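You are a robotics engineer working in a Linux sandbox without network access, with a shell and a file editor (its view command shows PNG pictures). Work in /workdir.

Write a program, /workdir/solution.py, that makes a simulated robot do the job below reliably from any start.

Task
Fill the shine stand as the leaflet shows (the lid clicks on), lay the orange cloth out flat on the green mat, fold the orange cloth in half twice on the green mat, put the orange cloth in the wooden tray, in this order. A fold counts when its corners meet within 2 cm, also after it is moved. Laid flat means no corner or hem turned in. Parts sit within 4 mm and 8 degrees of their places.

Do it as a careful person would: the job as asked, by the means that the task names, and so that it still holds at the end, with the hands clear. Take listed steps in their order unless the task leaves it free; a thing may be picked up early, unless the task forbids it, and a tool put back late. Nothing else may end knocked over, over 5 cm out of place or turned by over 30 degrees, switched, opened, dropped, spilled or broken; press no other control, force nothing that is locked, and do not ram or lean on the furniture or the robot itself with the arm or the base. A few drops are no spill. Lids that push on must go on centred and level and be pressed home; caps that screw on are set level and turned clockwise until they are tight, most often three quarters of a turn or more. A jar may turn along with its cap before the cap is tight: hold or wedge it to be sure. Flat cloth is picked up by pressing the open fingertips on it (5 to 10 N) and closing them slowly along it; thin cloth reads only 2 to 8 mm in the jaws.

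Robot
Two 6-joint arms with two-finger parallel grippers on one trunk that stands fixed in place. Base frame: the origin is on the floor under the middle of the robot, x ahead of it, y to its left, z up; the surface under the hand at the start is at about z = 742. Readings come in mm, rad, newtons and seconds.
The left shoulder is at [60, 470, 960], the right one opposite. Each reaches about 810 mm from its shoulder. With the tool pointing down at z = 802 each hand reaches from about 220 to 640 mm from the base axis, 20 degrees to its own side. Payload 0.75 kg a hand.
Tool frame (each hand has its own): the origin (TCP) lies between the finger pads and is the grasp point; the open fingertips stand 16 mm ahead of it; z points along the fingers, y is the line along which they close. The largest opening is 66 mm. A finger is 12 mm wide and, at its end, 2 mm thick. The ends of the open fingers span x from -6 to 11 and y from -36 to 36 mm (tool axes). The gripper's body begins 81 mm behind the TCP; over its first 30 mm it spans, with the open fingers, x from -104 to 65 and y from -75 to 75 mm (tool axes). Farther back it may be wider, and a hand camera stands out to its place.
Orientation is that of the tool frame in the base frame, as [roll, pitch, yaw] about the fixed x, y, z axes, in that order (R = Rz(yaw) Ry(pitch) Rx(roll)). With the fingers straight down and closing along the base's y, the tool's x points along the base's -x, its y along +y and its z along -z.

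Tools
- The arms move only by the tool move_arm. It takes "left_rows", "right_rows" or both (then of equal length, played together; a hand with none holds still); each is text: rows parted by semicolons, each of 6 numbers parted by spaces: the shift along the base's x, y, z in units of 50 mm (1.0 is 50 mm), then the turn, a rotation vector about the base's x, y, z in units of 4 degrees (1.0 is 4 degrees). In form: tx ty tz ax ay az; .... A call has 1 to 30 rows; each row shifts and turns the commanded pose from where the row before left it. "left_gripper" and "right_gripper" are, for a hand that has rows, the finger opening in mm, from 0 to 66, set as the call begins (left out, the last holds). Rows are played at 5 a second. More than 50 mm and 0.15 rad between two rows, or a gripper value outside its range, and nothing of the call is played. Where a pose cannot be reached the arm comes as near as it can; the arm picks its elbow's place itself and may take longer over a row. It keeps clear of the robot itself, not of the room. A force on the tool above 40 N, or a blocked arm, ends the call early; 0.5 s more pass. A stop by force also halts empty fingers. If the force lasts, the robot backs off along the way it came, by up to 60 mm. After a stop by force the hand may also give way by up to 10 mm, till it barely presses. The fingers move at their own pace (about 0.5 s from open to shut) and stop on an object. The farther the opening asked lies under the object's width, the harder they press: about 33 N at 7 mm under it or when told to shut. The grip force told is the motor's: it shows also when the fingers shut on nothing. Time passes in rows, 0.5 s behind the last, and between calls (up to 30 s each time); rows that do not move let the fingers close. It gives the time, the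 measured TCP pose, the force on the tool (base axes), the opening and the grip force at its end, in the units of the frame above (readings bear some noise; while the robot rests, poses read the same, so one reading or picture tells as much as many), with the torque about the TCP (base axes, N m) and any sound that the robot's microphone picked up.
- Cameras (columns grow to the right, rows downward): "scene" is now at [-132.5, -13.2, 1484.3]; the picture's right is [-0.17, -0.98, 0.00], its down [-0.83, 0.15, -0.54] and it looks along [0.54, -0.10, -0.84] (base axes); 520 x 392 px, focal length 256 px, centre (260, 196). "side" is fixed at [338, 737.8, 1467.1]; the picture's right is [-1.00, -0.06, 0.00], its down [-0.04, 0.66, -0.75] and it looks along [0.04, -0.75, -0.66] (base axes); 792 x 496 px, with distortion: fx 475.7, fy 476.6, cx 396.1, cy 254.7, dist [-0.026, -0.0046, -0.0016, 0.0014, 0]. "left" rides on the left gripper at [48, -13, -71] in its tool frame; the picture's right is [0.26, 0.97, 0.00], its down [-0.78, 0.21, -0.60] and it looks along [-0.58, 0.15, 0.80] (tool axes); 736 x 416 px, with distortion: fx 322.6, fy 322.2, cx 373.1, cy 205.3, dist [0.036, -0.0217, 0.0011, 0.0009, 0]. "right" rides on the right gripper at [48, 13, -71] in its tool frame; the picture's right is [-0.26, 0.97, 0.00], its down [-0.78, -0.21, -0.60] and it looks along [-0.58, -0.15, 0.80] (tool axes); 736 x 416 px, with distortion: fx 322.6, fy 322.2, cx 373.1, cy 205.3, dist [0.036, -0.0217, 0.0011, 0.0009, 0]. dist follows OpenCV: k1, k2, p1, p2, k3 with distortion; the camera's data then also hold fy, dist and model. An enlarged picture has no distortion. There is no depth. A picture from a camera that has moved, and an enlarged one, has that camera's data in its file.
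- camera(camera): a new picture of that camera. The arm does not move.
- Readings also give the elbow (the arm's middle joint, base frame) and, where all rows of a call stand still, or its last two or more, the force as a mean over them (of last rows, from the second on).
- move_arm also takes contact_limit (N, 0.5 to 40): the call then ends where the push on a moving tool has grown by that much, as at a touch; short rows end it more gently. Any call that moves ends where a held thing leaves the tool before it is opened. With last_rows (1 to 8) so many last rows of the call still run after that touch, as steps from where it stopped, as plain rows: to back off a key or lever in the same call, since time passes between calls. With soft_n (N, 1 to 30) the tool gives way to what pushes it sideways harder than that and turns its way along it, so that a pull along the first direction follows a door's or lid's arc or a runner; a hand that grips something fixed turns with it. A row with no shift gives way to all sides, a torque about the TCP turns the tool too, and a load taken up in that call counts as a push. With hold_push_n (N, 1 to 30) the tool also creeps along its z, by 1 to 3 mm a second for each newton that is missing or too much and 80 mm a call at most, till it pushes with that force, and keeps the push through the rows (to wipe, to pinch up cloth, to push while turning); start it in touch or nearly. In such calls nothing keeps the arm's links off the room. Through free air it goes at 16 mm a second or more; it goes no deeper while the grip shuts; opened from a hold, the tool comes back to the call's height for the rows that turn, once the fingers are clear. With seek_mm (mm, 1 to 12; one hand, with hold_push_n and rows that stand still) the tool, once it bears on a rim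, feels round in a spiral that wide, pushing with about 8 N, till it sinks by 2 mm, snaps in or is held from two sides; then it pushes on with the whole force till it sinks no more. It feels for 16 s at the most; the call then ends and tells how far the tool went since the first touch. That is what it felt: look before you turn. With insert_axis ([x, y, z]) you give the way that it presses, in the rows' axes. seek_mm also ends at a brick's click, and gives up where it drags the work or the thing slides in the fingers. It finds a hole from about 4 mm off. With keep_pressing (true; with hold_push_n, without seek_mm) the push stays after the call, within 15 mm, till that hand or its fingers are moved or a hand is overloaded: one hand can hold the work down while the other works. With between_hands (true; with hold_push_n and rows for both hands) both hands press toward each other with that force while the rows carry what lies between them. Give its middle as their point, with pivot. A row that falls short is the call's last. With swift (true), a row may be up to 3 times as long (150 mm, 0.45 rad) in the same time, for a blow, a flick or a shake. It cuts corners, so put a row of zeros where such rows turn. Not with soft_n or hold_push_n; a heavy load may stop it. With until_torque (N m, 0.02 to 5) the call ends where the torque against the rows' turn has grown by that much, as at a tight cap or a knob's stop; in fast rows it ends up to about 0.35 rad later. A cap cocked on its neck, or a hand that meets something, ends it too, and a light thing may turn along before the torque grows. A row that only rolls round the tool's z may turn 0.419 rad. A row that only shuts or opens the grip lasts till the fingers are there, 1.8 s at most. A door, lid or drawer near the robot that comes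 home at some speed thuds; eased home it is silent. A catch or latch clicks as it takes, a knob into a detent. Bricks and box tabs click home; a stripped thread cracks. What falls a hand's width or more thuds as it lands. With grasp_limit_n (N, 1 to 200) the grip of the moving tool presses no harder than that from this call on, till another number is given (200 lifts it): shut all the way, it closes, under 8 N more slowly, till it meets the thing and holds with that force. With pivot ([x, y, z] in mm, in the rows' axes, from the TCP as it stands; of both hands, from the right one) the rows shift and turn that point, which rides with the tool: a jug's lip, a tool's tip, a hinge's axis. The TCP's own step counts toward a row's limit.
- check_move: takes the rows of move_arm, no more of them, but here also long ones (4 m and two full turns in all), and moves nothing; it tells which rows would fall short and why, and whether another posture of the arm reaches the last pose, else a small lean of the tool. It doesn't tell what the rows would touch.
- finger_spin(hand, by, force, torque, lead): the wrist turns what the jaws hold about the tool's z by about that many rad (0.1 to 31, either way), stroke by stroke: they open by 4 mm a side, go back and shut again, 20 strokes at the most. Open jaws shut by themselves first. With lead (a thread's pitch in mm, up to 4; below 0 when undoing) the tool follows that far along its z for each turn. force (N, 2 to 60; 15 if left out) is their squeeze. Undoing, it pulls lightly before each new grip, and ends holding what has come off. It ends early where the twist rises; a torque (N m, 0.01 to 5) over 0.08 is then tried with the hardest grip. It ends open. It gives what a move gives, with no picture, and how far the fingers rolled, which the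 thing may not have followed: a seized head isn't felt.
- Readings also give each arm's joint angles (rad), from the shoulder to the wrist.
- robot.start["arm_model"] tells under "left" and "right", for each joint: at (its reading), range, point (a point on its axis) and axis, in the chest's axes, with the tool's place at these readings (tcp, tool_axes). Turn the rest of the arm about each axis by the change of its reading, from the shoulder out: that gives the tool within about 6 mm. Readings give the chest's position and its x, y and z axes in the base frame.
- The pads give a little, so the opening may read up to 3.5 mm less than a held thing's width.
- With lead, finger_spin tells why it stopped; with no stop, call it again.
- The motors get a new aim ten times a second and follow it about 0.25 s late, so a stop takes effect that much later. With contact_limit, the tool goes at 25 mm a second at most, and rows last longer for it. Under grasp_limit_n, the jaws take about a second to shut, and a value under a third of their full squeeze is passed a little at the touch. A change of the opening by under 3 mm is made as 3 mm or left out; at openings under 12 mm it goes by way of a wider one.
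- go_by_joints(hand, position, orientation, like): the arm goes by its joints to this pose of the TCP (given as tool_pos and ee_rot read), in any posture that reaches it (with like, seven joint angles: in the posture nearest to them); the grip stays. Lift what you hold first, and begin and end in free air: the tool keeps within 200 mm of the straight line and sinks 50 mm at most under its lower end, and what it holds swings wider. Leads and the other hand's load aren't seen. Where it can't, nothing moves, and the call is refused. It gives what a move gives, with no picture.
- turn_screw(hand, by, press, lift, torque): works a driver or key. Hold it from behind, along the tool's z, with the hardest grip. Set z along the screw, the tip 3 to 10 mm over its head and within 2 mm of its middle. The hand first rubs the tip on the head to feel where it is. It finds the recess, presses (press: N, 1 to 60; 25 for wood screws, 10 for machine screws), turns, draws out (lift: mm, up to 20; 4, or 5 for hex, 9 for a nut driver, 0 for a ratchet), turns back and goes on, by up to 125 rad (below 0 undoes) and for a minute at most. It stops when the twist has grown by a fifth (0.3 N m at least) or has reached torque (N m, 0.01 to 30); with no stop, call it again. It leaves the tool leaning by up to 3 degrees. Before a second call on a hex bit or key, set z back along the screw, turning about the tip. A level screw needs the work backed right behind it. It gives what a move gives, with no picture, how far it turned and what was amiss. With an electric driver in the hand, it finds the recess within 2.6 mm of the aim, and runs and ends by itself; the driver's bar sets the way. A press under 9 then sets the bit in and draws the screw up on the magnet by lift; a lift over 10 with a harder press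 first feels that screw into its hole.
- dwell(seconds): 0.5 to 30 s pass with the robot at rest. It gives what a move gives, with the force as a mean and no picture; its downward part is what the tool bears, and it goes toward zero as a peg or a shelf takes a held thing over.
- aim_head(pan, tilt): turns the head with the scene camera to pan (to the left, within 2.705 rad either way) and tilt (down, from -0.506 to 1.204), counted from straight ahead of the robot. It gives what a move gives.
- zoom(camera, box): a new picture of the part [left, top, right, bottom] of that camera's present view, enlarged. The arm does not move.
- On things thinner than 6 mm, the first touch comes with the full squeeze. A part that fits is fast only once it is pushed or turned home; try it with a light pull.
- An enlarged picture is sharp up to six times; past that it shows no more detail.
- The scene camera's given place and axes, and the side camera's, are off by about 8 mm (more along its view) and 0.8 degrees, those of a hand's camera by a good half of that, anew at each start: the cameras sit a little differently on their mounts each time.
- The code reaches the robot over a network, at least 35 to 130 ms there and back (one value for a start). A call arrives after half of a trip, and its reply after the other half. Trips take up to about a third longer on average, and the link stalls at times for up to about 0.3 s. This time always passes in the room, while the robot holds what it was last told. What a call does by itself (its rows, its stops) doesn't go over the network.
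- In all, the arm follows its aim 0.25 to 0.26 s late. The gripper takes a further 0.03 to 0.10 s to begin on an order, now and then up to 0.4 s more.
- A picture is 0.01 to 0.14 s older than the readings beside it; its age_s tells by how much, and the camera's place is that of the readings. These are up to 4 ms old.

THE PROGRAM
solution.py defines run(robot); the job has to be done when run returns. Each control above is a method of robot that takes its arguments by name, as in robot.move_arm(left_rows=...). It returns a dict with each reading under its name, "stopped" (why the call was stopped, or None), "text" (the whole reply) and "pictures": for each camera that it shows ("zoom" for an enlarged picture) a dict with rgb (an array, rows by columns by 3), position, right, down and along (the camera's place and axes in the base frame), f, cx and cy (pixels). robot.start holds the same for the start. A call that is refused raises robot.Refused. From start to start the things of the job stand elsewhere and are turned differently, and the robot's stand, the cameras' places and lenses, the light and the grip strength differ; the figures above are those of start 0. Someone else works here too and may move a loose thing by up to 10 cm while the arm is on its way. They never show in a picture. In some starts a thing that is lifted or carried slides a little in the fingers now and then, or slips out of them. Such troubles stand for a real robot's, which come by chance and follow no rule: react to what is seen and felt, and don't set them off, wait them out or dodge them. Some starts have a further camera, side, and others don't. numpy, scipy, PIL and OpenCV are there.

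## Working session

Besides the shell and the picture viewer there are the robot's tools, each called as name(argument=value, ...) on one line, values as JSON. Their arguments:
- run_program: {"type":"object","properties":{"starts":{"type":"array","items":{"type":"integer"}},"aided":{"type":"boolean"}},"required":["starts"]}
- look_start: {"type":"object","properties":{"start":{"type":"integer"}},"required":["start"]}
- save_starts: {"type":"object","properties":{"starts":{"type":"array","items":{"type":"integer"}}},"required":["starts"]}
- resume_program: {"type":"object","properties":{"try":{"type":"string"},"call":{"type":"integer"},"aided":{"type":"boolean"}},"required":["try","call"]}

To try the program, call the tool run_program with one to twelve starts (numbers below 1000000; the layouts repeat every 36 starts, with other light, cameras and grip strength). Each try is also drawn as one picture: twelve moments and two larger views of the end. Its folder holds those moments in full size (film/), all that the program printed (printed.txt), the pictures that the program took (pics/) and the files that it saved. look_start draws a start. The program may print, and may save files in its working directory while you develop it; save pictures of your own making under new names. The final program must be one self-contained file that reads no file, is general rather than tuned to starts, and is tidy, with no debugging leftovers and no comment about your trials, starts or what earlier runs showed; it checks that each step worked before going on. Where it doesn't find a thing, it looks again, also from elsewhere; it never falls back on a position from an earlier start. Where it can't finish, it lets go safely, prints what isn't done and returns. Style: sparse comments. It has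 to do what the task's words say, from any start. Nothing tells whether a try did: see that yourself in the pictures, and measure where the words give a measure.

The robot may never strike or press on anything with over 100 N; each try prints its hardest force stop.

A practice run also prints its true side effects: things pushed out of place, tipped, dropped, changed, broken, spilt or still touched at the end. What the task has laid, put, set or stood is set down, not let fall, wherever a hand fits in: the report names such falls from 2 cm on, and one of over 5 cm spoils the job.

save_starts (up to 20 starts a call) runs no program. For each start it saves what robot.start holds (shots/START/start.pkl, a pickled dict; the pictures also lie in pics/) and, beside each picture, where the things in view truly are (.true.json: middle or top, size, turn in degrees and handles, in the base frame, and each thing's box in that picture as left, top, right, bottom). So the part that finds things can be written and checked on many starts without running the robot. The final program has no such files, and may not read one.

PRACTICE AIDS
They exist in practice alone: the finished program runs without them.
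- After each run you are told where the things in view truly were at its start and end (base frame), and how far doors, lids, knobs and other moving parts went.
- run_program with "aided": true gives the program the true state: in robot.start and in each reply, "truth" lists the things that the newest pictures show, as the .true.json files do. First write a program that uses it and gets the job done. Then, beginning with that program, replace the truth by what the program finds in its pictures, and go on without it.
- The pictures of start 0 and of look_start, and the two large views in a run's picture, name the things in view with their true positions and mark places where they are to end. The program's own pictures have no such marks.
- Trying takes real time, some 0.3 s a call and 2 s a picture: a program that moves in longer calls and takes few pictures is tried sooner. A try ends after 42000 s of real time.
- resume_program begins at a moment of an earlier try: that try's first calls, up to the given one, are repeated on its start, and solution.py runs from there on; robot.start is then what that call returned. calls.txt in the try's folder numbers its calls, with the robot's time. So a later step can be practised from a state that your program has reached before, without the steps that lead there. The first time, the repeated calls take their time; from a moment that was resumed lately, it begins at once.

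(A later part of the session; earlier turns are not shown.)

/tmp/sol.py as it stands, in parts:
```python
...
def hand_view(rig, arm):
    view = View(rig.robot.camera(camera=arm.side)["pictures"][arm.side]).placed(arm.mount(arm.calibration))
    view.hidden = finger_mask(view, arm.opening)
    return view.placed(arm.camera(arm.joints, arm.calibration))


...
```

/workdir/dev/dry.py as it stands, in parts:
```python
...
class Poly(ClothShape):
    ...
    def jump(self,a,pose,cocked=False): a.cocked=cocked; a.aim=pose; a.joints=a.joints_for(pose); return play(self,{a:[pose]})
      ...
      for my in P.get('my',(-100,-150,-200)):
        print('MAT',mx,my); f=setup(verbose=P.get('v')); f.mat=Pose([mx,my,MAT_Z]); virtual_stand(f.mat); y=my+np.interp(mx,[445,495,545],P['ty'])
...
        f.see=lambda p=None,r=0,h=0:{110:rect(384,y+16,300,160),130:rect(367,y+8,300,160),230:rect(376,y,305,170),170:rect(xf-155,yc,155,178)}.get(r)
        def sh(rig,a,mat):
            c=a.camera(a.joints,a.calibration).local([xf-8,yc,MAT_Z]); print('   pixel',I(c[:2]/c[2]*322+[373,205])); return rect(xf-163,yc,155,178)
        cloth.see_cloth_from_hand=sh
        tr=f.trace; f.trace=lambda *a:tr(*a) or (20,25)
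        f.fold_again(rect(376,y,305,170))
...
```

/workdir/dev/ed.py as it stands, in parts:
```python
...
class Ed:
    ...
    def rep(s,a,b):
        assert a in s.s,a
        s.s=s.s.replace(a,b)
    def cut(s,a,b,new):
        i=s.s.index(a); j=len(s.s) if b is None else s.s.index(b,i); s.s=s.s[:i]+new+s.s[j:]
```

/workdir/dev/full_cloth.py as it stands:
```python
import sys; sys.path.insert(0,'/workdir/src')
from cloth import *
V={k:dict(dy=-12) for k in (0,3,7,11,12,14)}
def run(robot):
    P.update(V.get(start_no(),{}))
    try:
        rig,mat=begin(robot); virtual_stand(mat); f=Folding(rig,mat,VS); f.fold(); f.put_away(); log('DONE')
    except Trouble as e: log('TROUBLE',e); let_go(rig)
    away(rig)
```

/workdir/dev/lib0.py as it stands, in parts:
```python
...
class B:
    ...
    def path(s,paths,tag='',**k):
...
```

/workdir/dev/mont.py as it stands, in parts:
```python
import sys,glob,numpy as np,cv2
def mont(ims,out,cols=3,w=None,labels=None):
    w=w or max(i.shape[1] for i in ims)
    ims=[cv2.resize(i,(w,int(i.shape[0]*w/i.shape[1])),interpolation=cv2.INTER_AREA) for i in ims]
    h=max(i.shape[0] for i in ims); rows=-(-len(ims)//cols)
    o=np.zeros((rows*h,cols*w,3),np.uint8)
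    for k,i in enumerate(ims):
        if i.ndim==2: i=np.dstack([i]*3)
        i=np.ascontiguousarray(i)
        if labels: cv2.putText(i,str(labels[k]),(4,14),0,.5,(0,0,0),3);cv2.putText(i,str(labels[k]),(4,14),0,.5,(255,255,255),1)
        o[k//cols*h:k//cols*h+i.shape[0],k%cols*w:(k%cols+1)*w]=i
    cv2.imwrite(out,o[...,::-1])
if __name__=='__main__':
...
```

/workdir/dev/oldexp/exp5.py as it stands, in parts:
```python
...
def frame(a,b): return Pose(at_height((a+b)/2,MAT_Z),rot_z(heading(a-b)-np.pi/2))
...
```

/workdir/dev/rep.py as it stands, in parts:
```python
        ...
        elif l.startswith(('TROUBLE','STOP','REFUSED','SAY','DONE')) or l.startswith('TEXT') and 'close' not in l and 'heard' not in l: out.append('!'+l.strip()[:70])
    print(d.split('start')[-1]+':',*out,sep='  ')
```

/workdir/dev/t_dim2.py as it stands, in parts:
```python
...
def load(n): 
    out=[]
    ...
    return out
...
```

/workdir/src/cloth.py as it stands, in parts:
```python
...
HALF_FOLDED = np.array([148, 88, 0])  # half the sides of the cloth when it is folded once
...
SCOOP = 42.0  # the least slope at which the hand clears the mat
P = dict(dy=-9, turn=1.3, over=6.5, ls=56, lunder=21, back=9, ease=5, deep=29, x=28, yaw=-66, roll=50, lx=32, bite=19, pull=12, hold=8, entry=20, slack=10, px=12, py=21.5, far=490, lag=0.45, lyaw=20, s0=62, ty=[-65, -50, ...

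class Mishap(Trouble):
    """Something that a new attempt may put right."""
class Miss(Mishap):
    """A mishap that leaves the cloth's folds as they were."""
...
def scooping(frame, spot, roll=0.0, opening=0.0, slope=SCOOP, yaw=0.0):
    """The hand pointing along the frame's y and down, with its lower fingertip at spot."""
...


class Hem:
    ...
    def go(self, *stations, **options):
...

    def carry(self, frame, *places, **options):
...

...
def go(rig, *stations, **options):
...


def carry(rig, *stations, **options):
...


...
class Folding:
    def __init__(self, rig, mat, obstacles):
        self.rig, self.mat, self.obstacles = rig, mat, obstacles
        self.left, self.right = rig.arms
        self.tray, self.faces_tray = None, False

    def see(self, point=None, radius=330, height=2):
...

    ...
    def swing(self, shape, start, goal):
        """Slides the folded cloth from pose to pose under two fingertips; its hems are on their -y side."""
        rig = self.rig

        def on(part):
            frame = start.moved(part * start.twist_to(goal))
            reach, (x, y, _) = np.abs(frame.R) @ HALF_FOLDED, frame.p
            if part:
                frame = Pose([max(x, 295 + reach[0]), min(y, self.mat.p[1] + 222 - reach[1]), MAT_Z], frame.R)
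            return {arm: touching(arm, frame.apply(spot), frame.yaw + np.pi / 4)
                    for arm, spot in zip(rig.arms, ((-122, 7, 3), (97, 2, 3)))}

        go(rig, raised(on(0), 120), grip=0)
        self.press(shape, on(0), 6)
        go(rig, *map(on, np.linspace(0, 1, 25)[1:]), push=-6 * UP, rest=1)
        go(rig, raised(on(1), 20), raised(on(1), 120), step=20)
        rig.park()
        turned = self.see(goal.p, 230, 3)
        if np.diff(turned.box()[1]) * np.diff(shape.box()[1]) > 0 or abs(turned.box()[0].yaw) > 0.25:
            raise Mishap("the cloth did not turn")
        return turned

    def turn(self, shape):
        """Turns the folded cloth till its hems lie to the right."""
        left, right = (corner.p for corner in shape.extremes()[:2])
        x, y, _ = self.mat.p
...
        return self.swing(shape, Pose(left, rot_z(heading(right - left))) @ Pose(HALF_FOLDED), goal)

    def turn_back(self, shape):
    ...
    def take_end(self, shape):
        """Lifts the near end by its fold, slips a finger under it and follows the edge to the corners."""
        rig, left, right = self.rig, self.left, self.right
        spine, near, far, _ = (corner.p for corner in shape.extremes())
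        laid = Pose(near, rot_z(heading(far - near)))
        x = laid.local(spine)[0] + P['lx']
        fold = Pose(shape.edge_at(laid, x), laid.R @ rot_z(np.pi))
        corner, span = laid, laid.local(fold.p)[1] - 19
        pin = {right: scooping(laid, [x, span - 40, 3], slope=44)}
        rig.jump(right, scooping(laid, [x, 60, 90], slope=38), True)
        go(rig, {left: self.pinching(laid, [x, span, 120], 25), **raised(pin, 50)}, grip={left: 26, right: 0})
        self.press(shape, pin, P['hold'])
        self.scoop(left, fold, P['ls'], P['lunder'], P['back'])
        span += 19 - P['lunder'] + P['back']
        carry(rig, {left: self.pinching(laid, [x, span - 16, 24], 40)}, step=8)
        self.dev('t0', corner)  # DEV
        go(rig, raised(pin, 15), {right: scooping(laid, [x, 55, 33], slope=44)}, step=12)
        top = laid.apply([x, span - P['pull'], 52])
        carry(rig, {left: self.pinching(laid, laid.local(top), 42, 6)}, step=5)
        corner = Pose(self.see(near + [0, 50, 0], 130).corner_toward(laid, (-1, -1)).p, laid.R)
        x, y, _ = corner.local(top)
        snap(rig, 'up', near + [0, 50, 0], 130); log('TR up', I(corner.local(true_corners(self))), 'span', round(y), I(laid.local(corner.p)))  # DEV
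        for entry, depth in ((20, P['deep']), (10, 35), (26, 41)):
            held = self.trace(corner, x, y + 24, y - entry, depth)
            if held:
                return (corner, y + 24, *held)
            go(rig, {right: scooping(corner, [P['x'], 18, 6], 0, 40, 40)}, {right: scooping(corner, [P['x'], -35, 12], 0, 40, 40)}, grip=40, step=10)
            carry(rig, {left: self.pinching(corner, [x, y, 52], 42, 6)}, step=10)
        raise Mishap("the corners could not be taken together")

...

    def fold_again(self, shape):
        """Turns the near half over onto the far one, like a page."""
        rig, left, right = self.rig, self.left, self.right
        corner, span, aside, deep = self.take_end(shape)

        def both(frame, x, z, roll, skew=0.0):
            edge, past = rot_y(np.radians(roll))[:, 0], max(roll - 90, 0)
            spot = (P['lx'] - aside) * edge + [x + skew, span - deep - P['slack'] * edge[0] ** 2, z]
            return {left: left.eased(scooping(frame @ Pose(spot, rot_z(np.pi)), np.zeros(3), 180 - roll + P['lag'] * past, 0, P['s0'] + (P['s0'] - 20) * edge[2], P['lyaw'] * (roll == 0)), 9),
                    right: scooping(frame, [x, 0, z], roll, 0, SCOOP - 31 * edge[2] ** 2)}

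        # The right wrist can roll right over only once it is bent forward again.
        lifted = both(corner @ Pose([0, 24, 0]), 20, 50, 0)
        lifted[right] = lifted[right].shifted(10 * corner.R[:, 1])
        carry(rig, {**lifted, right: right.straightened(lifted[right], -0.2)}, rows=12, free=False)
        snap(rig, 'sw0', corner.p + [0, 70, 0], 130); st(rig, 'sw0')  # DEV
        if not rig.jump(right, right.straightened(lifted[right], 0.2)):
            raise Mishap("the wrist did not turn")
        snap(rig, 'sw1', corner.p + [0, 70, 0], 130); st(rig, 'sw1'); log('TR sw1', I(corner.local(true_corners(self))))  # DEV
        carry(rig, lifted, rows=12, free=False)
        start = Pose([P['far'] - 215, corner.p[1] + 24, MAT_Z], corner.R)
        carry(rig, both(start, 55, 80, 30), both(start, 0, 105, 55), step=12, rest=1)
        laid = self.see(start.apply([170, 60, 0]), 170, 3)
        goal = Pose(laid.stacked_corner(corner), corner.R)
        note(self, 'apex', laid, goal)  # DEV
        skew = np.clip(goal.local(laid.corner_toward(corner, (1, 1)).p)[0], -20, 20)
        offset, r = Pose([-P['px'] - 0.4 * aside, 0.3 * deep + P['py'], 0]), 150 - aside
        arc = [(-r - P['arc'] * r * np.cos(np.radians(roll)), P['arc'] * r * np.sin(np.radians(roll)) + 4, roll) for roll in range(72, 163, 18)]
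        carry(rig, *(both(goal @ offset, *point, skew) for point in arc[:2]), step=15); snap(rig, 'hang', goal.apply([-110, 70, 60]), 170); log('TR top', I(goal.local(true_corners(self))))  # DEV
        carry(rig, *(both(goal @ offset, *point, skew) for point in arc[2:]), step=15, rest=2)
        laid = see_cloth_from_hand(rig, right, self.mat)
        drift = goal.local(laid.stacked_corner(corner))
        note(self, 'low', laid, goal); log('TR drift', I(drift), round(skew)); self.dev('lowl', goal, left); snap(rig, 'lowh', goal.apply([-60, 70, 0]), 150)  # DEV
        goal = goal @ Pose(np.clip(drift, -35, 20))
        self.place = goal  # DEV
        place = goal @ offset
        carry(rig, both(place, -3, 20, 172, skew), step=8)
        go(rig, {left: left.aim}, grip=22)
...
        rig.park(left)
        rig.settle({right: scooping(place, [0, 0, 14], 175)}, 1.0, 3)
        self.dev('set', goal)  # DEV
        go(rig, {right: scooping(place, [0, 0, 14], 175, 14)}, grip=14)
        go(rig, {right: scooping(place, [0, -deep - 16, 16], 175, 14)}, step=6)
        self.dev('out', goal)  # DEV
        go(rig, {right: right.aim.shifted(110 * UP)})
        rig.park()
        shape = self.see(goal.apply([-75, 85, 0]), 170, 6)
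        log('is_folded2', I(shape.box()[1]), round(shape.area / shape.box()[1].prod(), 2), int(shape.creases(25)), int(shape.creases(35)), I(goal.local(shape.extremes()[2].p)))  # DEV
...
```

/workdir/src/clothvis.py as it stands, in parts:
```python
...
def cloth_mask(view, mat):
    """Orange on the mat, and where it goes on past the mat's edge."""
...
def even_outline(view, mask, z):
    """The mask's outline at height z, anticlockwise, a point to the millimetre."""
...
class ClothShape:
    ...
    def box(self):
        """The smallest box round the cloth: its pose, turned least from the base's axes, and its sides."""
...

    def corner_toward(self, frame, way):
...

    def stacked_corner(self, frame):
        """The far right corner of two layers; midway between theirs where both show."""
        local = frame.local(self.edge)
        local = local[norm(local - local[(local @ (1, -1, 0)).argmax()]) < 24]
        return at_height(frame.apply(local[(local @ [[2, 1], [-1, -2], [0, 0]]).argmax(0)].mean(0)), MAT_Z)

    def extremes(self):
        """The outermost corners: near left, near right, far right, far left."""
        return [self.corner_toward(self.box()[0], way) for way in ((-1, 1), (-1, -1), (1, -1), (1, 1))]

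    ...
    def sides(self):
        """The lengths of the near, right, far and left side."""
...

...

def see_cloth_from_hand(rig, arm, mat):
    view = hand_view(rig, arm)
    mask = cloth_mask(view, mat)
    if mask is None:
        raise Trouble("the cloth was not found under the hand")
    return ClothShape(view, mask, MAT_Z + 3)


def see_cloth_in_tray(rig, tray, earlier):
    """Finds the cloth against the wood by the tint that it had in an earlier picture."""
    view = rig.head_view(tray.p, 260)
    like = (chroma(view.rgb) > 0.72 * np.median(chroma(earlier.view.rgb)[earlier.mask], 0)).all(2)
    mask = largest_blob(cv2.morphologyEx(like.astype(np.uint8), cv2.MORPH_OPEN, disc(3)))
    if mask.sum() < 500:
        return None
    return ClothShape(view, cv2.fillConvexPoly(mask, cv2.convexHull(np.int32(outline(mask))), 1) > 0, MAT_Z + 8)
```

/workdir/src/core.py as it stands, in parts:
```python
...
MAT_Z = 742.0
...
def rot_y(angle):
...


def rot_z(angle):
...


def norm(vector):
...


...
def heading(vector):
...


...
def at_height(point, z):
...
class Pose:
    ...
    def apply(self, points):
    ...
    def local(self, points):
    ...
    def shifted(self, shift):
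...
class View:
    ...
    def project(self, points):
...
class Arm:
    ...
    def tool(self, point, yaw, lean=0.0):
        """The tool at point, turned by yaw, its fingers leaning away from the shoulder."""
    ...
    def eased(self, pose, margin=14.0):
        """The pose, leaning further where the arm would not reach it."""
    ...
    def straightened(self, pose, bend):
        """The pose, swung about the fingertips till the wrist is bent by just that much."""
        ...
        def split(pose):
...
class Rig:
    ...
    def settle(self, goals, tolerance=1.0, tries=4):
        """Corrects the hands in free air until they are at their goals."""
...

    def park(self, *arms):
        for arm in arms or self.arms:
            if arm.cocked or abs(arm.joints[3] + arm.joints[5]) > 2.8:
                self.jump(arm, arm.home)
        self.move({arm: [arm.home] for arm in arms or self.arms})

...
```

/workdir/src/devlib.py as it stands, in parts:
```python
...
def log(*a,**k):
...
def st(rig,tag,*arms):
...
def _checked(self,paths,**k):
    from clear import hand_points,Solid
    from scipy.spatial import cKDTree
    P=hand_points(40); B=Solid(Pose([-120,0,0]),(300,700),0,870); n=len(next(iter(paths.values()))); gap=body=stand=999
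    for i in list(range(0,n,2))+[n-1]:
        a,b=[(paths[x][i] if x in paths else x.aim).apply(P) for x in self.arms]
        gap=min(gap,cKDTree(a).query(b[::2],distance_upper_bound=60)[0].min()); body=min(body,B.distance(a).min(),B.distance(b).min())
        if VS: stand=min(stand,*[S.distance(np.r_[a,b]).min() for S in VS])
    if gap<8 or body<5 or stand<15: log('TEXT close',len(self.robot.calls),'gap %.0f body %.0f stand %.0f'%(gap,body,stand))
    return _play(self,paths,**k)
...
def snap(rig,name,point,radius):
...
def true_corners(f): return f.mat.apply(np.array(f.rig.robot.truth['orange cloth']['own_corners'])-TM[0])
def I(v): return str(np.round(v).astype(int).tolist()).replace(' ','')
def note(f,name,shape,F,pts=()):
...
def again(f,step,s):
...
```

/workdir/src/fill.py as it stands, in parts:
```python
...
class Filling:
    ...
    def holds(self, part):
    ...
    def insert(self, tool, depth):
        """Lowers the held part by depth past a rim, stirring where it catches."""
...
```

View /workdir/tmp/v.png

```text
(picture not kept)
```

```bash
cd /workdir; for s in 0 3 5 8 11 14; do echo "== $s"; awk '/NOTE turn/,/RESULT f2/' runs/078_start$s/log.txt | grep "close\|NOTE turn\|NOTE apex\|TR top\|NOTE low\|TR sw1\|TR lowl\|TR set" | cut -c1-150; done; python3 dev/mont.py 4 470 runs/078_start{0,6}/v_{apex,lowh,fold2,face}.png runs/077_start{2,7}/v_{apex,lowh,fold2,face}.png
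```

```text
== 0
NOTE turn FL,FR,NR,NL [[-134,-41,1],[156,-65,1],[170,-62,2],[-125,-43,2]] seen 
TEXT close 84 gap 2 body 155 stand 32
TEXT close 87 gap 4 body 161 stand 42
TEXT close 90 gap 3 body 155 stand 45
TEXT close 92 gap 2 body 155 stand 47
TEXT close 96 gap 43 body 3 stand 47
TEXT close 97 gap 34 body 3 stand 47
TEXT close 98 gap 20 body 3 stand 47
TR sw1 [[-5,28,57],[266,15,1],[279,18,2],[5,30,57]]
NOTE apex FL,FR,NR,NL [[-246,-23,125],[-16,-9,1],[-3,-4,2],[-238,-23,117]] seen 
TR top [[-148,16,151],[-45,-8,1],[-33,-6,2],[-147,16,138]]
TEXT close 116 gap 999 body 107 stand -10
NOTE low FL,FR,NR,NL [[-11,18,61],[-45,-8,1],[-33,-6,2],[-23,15,53]] seen 
TR lowl [[-11,18,61],[-45,-8,1],[-33,-6,2],[-23,15,53]] tip [-47,164,38] lag [0,0,0] F [-4,3,2] [2.0, 2.0]
TEXT close 120 gap 999 body 154 stand -13
TEXT close 121 gap 999 body 154 stand -1
TEXT close 122 gap 999 body 154 stand -1
TR set [[1,18,29],[-11,-1,1],[0,-3,1],[-12,15,24]] tip [-19,26,15] lag [1,0,0] F [-2,-2,1] [22.2, 2.0]
== 3
NOTE turn FL,FR,NR,NL [[-133,-40,1],[158,-56,1],[169,-57,1],[-124,-41,2]] seen 
TEXT close 77 gap 2 body 155 stand 30
TEXT close 80 gap 4 body 160 stand 44
TEXT close 83 gap 3 body 154 stand 45
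TEXT close 85 gap 2 body 154 stand 45
TEXT close 89 gap 43 body 3 stand 47
TEXT close 90 gap 34 body 2 stand 47
TEXT close 91 gap 19 body 3 stand 47
TR sw1 [[-14,27,57],[269,14,1],[279,12,1],[-5,32,55]]
NOTE apex FL,FR,NR,NL [[-249,-9,126],[-12,-2,1],[-1,-4,1],[-239,-8,121]] seen 
TR top [[-152,16,153],[-32,-3,1],[-22,-6,1],[-149,17,142]]
TEXT close 109 gap 999 body 105 stand -2
NOTE low FL,FR,NR,NL [[-11,17,62],[-32,-3,1],[-22,-6,1],[-19,18,52]] seen 
TR lowl [[-11,18,62],[-32,-3,1],[-22,-6,1],[-19,18,52]] tip [-36,160,38] lag [1,0,-1] F [-5,4,1] [2.1, 2.4]
TEXT close 113 gap 999 body 159 stand -5
TEXT close 114 gap 999 body 159 stand 0
TEXT close 115 gap 999 body 159 stand -0
TR set [[4,16,34],[-7,5,1],[3,2,1],[-6,18,26]] tip [-21,28,15] lag [0,0,1] F [2,1,-1] [22.2, 2.7]
== 5
NOTE turn FL,FR,NR,NL [[-172,-8,1],[120,-15,1],[128,-21,1],[-167,-9,2]] seen 
TEXT close 77 gap 2 body 156 stand 18
TEXT close 80 gap 4 body 162 stand 34
TEXT close 83 gap 3 body 155 stand 37
TEXT close 85 gap 2 body 155 stand 40
TEXT close 90 gap 34 body 3 stand 37
TEXT close 91 gap 19 body 4 stand 37
TR sw1 [[-12,27,61],[265,11,1],[272,3,1],[-8,29,60]]
NOTE apex FL,FR,NR,NL [[-238,-7,131],[-9,2,1],[-2,-5,1],[-235,-8,127]] seen 
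TR top [[-144,13,151],[-26,1,1],[-20,-6,1],[-144,12,145]]
TEXT close 109 gap 999 body 102 stand -2
NOTE low FL,FR,NR,NL [[-8,15,56],[-27,1,1],[-21,-7,1],[-17,14,54]] seen 
TR lowl [[-8,15,56],[-27,1,1],[-21,-7,1],[-17,14,54]] tip [-29,156,39] lag [-2,-1,0] F [-5,3,2] [2.2, 2.6]
TEXT close 113 gap 999 body 157 stand 2
TEXT close 114 gap 999 body 157 stand 12
TEXT close 115 gap 999 body 157 stand 12
TR set [[5,14,28],[-3,10,1],[2,0,1],[-6,14,28]] tip [-22,29,14] lag [0,0,0] F [-6,-2,3] [22.3, 2.6]
== 8
NOTE turn FL,FR,NR,NL [[-130,-41,1],[162,-48,1],[169,-50,2],[-125,-31,3]] seen 
TEXT close 75 gap 2 body 150 stand 27
TEXT close 78 gap 4 body 156 stand 42
TEXT close 81 gap 3 body 150 stand 42
TEXT close 83 gap 2 body 150 stand 43
TEXT close 88 gap 34 body 3 stand 44
TEXT close 89 gap 18 body 3 stand 44
TR sw1 [[-8,31,58],[267,15,1],[273,11,1],[-2,37,53]]
NOTE apex FL,FR,NR,NL [[-239,-9,128],[-8,-2,1],[-2,-5,1],[-235,-4,124]] seen 
TR top [[-151,19,152],[-29,-2,1],[-23,-7,1],[-149,24,145]]
TEXT close 107 gap 999 body 102 stand -11
NOTE low FL,FR,NR,NL [[-11,21,54],[-29,-2,1],[-23,-7,1],[-17,24,47]] seen 
TR lowl [[-11,21,54],[-29,-2,1],[-23,-7,1],[-17,24,47]] tip [-32,166,38] lag [-2,-1,-1] F [-7,5,2] [2.2, 2.3]
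TEXT close 111 gap 999 body 157 stand -13
TEXT close 112 gap 999 body 157 stand -3
TEXT close 113 gap 999 body 157 stand -4
TR set [[4,16,25],[-3,3,1],[2,-4,1],[-3,19,19]] tip [-21,25,14] lag [0,-1,0] F [3,1,-2] [22.2, 2.2]
== 11
NOTE turn FL,FR,NR,NL [[-119,-49,1],[171,-59,1],[184,-58,2],[-111,-44,4]] seen 
TEXT close 80 gap 2 body 154 stand 32
TEXT close 83 gap 4 body 159 stand 41
TEXT close 86 gap 3 body 153 stand 44
TEXT close 88 gap 2 body 153 stand 47
TEXT close 93 gap 34 body 3 stand 45
TEXT close 94 gap 18 body 4 stand 45
TR sw1 [[-7,26,58],[270,18,1],[280,16,1],[2,31,57]]
NOTE apex FL,FR,NR,NL [[-248,-15,123],[-12,-2,1],[-2,-5,1],[-240,-12,119]] seen 
TR top [[-155,15,153],[-33,-1,1],[-24,-6,1],[-150,19,144]]
TEXT close 112 gap 999 body 110 stand -1
NOTE low FL,FR,NR,NL [[-9,20,61],[-33,-1,1],[-24,-6,1],[-17,19,53]] seen 
TR lowl [[-9,20,61],[-33,-1,1],[-24,-6,1],[-17,19,53]] tip [-34,166,35] lag [-1,0,-3] F [-5,3,2] [2.1, 2.4]
TEXT close 116 gap 999 body 163 stand -6
TEXT close 117 gap 999 body 163 stand -6
TEXT close 118 gap 999 body 163 stand -6
TR set [[2,19,32],[-8,5,1],[0,0,1],[-7,19,24]] tip [-21,28,13] lag [0,0,-1] F [-4,-3,3] [22.0, 2.4]
== 14
NOTE turn FL,FR,NR,NL [[-84,-53,1],[205,-70,1],[217,-72,1],[-76,-56,1]] seen 
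TEXT close 72 gap 27 body 159 stand 12
TEXT close 73 gap 26 body 159 stand 10
TEXT close 74 gap 26 body 159 stand 10
TEXT close 75 gap 21 body 158 stand 11
TEXT close 77 gap 2 body 152 stand 12
TEXT close 80 gap 4 body 157 stand 26
TEXT close 83 gap 3 body 151 stand 26
TEXT close 85 gap 2 body 151 stand 26
TEXT close 89 gap 43 body 3 stand 22
TEXT close 90 gap 34 body 3 stand 22
TEXT close 91 gap 18 body 3 stand 22
TR sw1 [[-11,25,59],[268,6,1],[279,4,1],[-3,29,58]]
NOTE apex FL,FR,NR,NL [[-249,-3,126],[-12,-2,1],[-1,-3,1],[-239,-2,122]] seen 
TR top [[-156,15,153],[-26,-2,1],[-15,-6,1],[-150,16,143]]
TEXT close 109 gap 999 body 105 stand -9
NOTE low FL,FR,NR,NL [[-11,20,63],[-26,-2,1],[-16,-6,1],[-20,18,53]] seen 
TR lowl [[-11,20,63],[-26,-2,1],[-16,-6,1],[-20,18,53]] tip [-34,157,39] lag [-1,-1,0] F [-5,4,1] [2.1, 2.6]
TEXT close 113 gap 999 body 167 stand -10
TEXT close 114 gap 999 body 167 stand -3
TEXT close 115 gap 999 body 167 stand -5
TR set [[3,19,33],[-11,4,1],[1,1,1],[-8,17,26]] tip [-21,28,14] lag [0,0,0] F [-4,-2,2] [22.1, 2.6]
```

View /workdir/tmp/v.png

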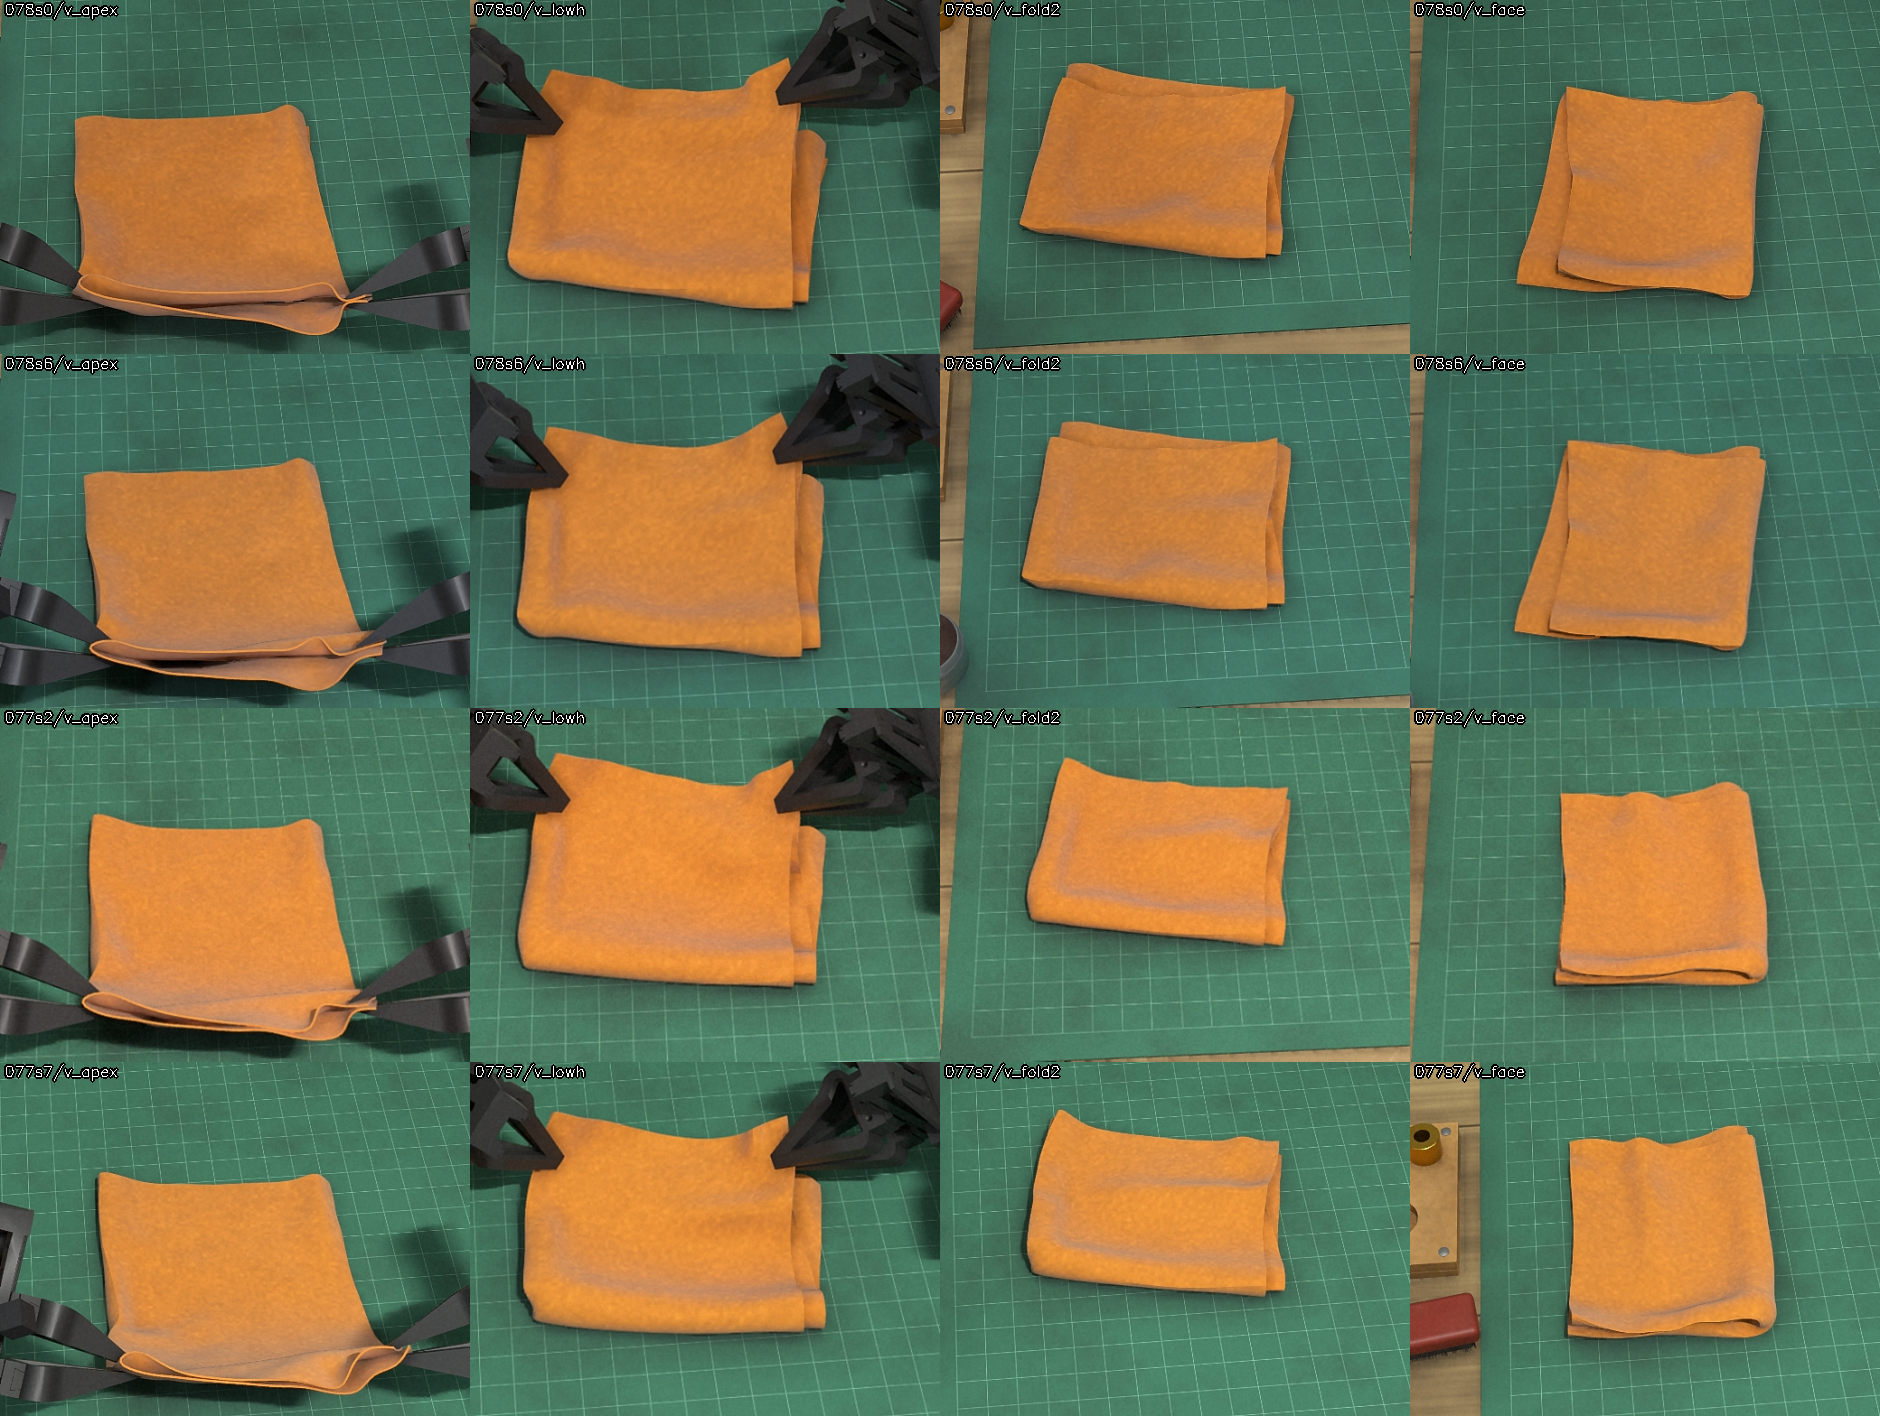

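```bash
cd /workdir; python3 dev/mont.py 2 640 runs/078_start{0,8}/v_{lowl,low}.png
```

```text
(no output)
```

View /workdir/tmp/v.png

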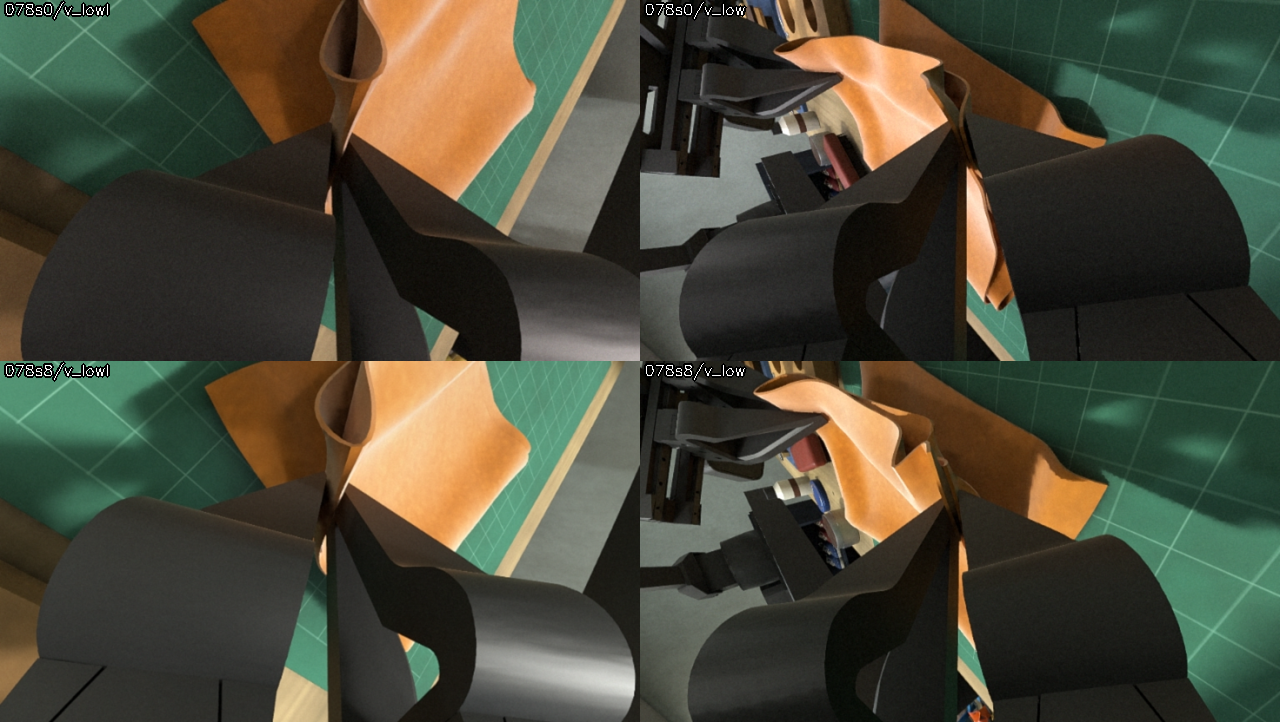

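```bash
cd /workdir/tmp; cat > sp.py <<'E'
import sys,glob,pickle; sys.path.insert(0,'/workdir/src')
from cloth import *
for d in sorted(sum([glob.glob('/workdir/runs/%s_*'%r) for r in sys.argv[1:]],[])):
    L=lambda n:pickle.load(open(sorted(glob.glob(d+'/k* %s.pkl'%n))[-1],'rb'))
    try: v,mat,goal,c=L('apex')
    except IndexError: continue
    s=ClothShape(v,cloth_mask(v,mat),MAT_Z+3); a=goal.local(s.corner_toward(goal,(1,1)).p)
    v,goal,c,pose=L('lowl'); s=ClothShape(v,cloth_mask(v,mat),MAT_Z+3)
    e=goal.local(s.edge); tool=pose.local(s.edge); e=e[(tool[:,1]<-12)&(norm(e-a)<50)]
    b=e[(e@[1,1,0]).argmax()] if len(e) else a*0
    print(d[14:],'head',I(a[:2]),'hand',I(b[:2]),'diff',I((b-a)[:2]),'px',I(v.project(goal.apply(b))),'tip',I(goal.local(pose.apply(FINGERTIP))),'yaw',round(np.degrees(goal.yaw),1),'mat',I(mat.local(goal.apply(b))))
E
python3 sp.py 077 078
```

```text
077_start1 head [18,168] hand [14,161] diff [-4,-7] px [257,102] tip [-20,159,39] yaw -1.6 mat [75,123,3]
077_start12 head [26,167] hand [18,165] diff [-8,-3] px [241,77] tip [-20,161,39] yaw -2.1 mat [-26,163,3]
077_start15 head [21,169] hand [14,164] diff [-7,-5] px [241,89] tip [-17,157,38] yaw -3.3 mat [27,128,3]
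077_start2 head [14,166] hand [13,158] diff [-2,-8] px [258,79] tip [-22,161,38] yaw -2.1 mat [27,136,3]
077_start3 head [26,169] hand [20,163] diff [-6,-6] px [238,64] tip [-18,164,37] yaw -5.9 mat [27,124,3]
077_start5 head [15,168] hand [13,161] diff [-2,-7] px [259,93] tip [-21,156,37] yaw -0.9 mat [-32,172,3]
077_start7 head [18,166] hand [17,160] diff [-2,-6] px [260,70] tip [-19,164,37] yaw -0.3 mat [74,120,3]
077_start8 head [16,168] hand [15,163] diff [-2,-6] px [251,70] tip [-21,161,38] yaw -1.4 mat [18,148,3]
078_start0 head [-4,166] hand [6,161] diff [10,-6] px [221,25] tip [-47,164,38] yaw -2.9 mat [24,154,3]
078_start11 head [7,169] hand [11,161] diff [4,-8] px [254,50] tip [-34,166,35] yaw -1.0 mat [29,140,3]
078_start12 head [0,170] hand [8,168] diff [8,-2] px [192,51] tip [-44,159,39] yaw -1.0 mat [-28,186,3]
078_start13 head [12,172] hand [16,161] diff [4,-10] px [249,42] tip [-31,163,38] yaw -2.0 mat [-18,171,3]
078_start14 head [8,171] hand [10,167] diff [3,-4] px [184,70] tip [-34,157,39] yaw -2.9 mat [74,128,3]
078_start16 head [11,170] hand [13,167] diff [2,-3] px [210,61] tip [-32,161,39] yaw 0.8 mat [-38,181,3]
078_start3 head [4,172] hand [11,168] diff [7,-4] px [191,56] tip [-36,160,38] yaw -3.0 mat [24,149,3]
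078_start4 head [2,168] hand [11,164] diff [9,-4] px [223,43] tip [-39,161,36] yaw -0.3 mat [22,153,3]
078_start5 head [13,169] hand [14,161] diff [1,-8] px [236,68] tip [-29,156,39] yaw -1.7 mat [-25,173,3]
078_start6 head [-3,169] hand [5,163] diff [8,-5] px [236,49] tip [-44,160,38] yaw -1.0 mat [26,148,3]
078_start8 head [11,170] hand [14,162] diff [4,-7] px [236,30] tip [-32,166,38] yaw -0.9 mat [15,152,3]
078_start9 head [1,172] hand [11,166] diff [10,-6] px [202,38] tip [-42,163,38] yaw -4.3 mat [32,146,3]
```

```bash
cd /workdir; PYTHONPATH=dev python3 - <<'E'
from ed import Ed
with Ed('src/clothvis.py') as e:
    e.cut("    def stacked_corner(","    def extremes(","")
    e.cut("def see_cloth_from_hand(","def see_cloth_in_tray(",'''def far_corner(edge, frame, side):
    """An outline's far corner on that side of the frame; midway between those of two layers where both show."""
    local = frame.local(edge)[:, :2] * [1, side]
    near = norm(local - local[local.sum(1).argmax()]) < 24
    return at_height(edge[near][(local[near] @ [[2, 1], [1, 2]]).argmax(0)].mean(0), MAT_Z)


def corner_under_hand(rig, arm, mat, expected):
    """Finds a corner anew that lies below the cloth which the hand holds."""
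    view = hand_view(rig, arm)
    cv2.imwrite('v_low%s.png' % arm.side[0], view.rgb[..., ::-1])  # DEV
    mask = cloth_mask(view, mat)
    edge = np.empty((0, 3)) if mask is None else even_outline(view, mask, MAT_Z + 3)
    below = arm.pose.local(edge)[:, 1] * np.sign(arm.pose.R[2, 1]) < -12
    edge = edge[below & (norm(edge - expected.p) < 55)]
    return Pose(far_corner(edge, expected, 1 if arm is rig.left else -1), expected.R) if len(edge) else expected


''')
with Ed('src/core.py') as e:
    e.rep("""    def park(self, *arms):""",'''    def jump_near(self, arm, pose, cocked=False):
        shifts = [0, 0, 0], [0, -30, 40], [30, -60, 80], [-40, 0, 100]
        return any(self.jump(arm, pose.shifted(shift), cocked) for shift in shifts)

    def park(self, *arms):''')
    e.rep("self.jump(arm, arm.home)","self.jump_near(arm, arm.home)")
with Ed('src/cloth.py') as e:
    e.rep("""        rig.jump(right, scooping(laid, [x, 60, 90], slope=38), True)
""","""        if not rig.jump_near(right, scooping(laid, [x, 60, 90], slope=38), True):
            raise Miss("the wrist did not turn")
""")
    e.cut("    def fold_again(","        rig.park(left)\n        rig.settle({right: scooping(place",'''    def fold_again(self, shape):
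        """Turns the near half over onto the far one, like a page."""
        rig, left, right = self.rig, self.left, self.right
        if norm(shape.centre - self.crosswise.p) > 30:
            shape = self.swing(shape, shape.box()[0], self.crosswise)
        corner, span, aside, deep = self.take_end(shape)

        def both(frame, x, z, roll, spine=None):
            edge = rot_y(np.radians(roll))[:, 0]
            ahead = np.clip(frame.local(spine.p)[0] - 30, -30, 35) if spine else 0
            spot = 9 * edge + [x + ahead, span - deep - P['slack'] * edge[0] ** 2, z]
            # The left wrist cannot roll as far as the right one.
            angles = 180 - roll + 0.45 * max(roll - 90, 0), 0, 62 + 42 * edge[2], 180 + P['lyaw'] * (roll == 0)
            return {left: left.eased(scooping(frame, spot, *angles), 9),
                    right: scooping(frame, [x, 0, z], roll, 0, SCOOP - 31 * edge[2] ** 2)}

        # The right wrist can roll right over only once it is bent forward again.
        lifted = both(corner @ Pose([0, 24, 0]), 20, 50, 0)
        lifted[right] = lifted[right].shifted(10 * corner.R[:, 1])
        carry(rig, {**lifted, right: right.straightened(lifted[right], -0.2)}, rows=12, free=False)
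        if not rig.jump(right, right.straightened(lifted[right], 0.2)):
            raise Mishap("the wrist did not turn")
        snap(rig, 'sw1', corner.p + [0, 70, 0], 130); st(rig, 'sw1'); log('TR sw1', I(corner.local(true_corners(self))))  # DEV
        carry(rig, lifted, rows=12, free=False)
        start = Pose([max(self.mat.p[0] - 255, 240), corner.p[1] + 24, MAT_Z], corner.R)
        carry(rig, both(start, 55, 80, 30), both(start, 0, 105, 55), step=12, rest=1)
        laid = self.see(start.apply([170, 60, 0]), 170, 3)
        goal, spine = (Pose(far_corner(laid.edge, corner, side), corner.R) for side in (-1, 1))
        note(self, 'apex', laid, goal); g0, s0 = goal, spine  # DEV
        offset, radius = Pose([-P['px'] - 0.4 * aside, 0.3 * deep + P['py'], 0]), 150 - aside
        arc = [(-radius * (1 + 0.96 * np.cos(angle)), P['arc'] * radius * np.sin(angle) + 8, np.degrees(angle))
               for angle in np.linspace(0.4, 0.9, 6) * np.pi]
        carry(rig, *(both(goal @ offset, *point, spine) for point in arc), step=15, rest=2)
        goal, spine = corner_under_hand(rig, right, self.mat, goal), corner_under_hand(rig, left, self.mat, spine)
        log('TR drift', I(g0.local(goal.p)[:2]), I(g0.local([s0.p, spine.p])[:, :2])); snap(rig, 'lowh', goal.apply([-60, 70, 0]), 150); log('TR low', I(goal.local(true_corners(self)))); self.place = goal  # DEV
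        place = goal @ offset
        carry(rig, both(place, -3, 20, 172, spine), step=8)
        go(rig, {left: left.aim}, grip=22)
        go(rig, {left: left.aim.shifted(-24 * left.aim.R[:, 2])}, {left: left.aim.shifted([-20, 14, 110])}, step=12)
''')
    e.rep("""        if np.diff(turned.box()[1]) * np.diff(shape.box()[1]) > 0 or abs(turned.box()[0].yaw) > 0.25:
""","""        box, sides = turned.box()
        if sides.argmax() != np.abs(goal.R[:, 0]).argmax() or abs(box.yaw) > 0.25:
""")
    e.rep("""        x, y, _ = self.mat.p
        goal = Pose([376, y + np.interp(x, [445, 495, 545], P['ty']), MAT_Z] + HALF_FOLDED)
        return self.swing(shape, Pose(left, rot_z(heading(right - left))) @ Pose(HALF_FOLDED), goal)
""","""        return self.swing(shape, Pose(left, rot_z(heading(right - left))) @ Pose(HALF_FOLDED), self.crosswise)
""")
    e.rep("""        self.tray, self.faces_tray = None, False
""","""        self.crosswise = Pose([524, mat.p[1] + 14, MAT_Z])  # where the cloth lies for its second fold
        self.tray, self.faces_tray = None, False
""")
    e.rep("dy=-9, turn=1.3, over=6.5,","dy=-8, turn=1.3, over=6.5,")
    e.rep("px=12, py=21.5, far=490, lag=0.45, lyaw=20, s0=62, ty=[-65, -50, -15], arc=0.96","px=12.5, py=20.5, lyaw=20, arc=0.82")
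with Ed('dev/dry.py') as e:
    e.rep("y=my+np.interp(mx,[445,495,545],P['ty'])","y=my-74; f.crosswise=Pose([524,my+14,MAT_Z])")
    e.rep("yc=y+4; xf=P['far']","yc=y+24; xf=max(mx-40,455)+10")
    e.cut("        def sh(","        tr=f.trace","        cloth.corner_under_hand=lambda rig,a,mat,ex:ex\n")
with Ed('dev/full_cloth.py') as e:
    e.cut("V={","def run","V={k:dict(arc=0.7) for k in (0,3,7,11,12,14)}\n")
with Ed('src/devlib.py') as e:
    e.rep("if gap<8 or body<5 or stand<15:","if gap<1 or body<0 or stand<20:")
with Ed('dev/rep.py') as e:
    e.rep("    print(d.split","    st=[int(l.split()[-1]) for l in open(d+'/log.txt') if l.startswith('TEXT close')]; out.append('stand %d'%min(st+[99]))\n    print(d.split")
E
cd tmp; python3 ../dev/dry.py "mx=[445,495,545],my=[-100,-200]" | grep -v "right singular 0...$"
```

```text
MAT 445 -100
line  386  body -11
line  393  body -4  stand 18  solid 1 at [448,143,823] tool [-38,-76,-112] tip [415,-2,779]
line  481  gap 8
MAT 445 -200
line  380  right singular 0.20  right step 0.41
line  386  body -11
line  393  body -3  stand 17  solid 1 at [448,45,824] tool [-38,-76,-112] tip [415,-100,779]
MAT 495 -100
line  386  body -11
line  393  body -4
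MAT 495 -200
line  380  right singular 0.20  right step 0.41
line  386  body -11
line  393  body -3
MAT 545 -100
MAT 545 -200
line  380  right singular 0.20  right step 0.41
line  397  left j2 margin -0.02
line  398  left j2 margin -0.02
line  399  left j2 margin -0.02
```

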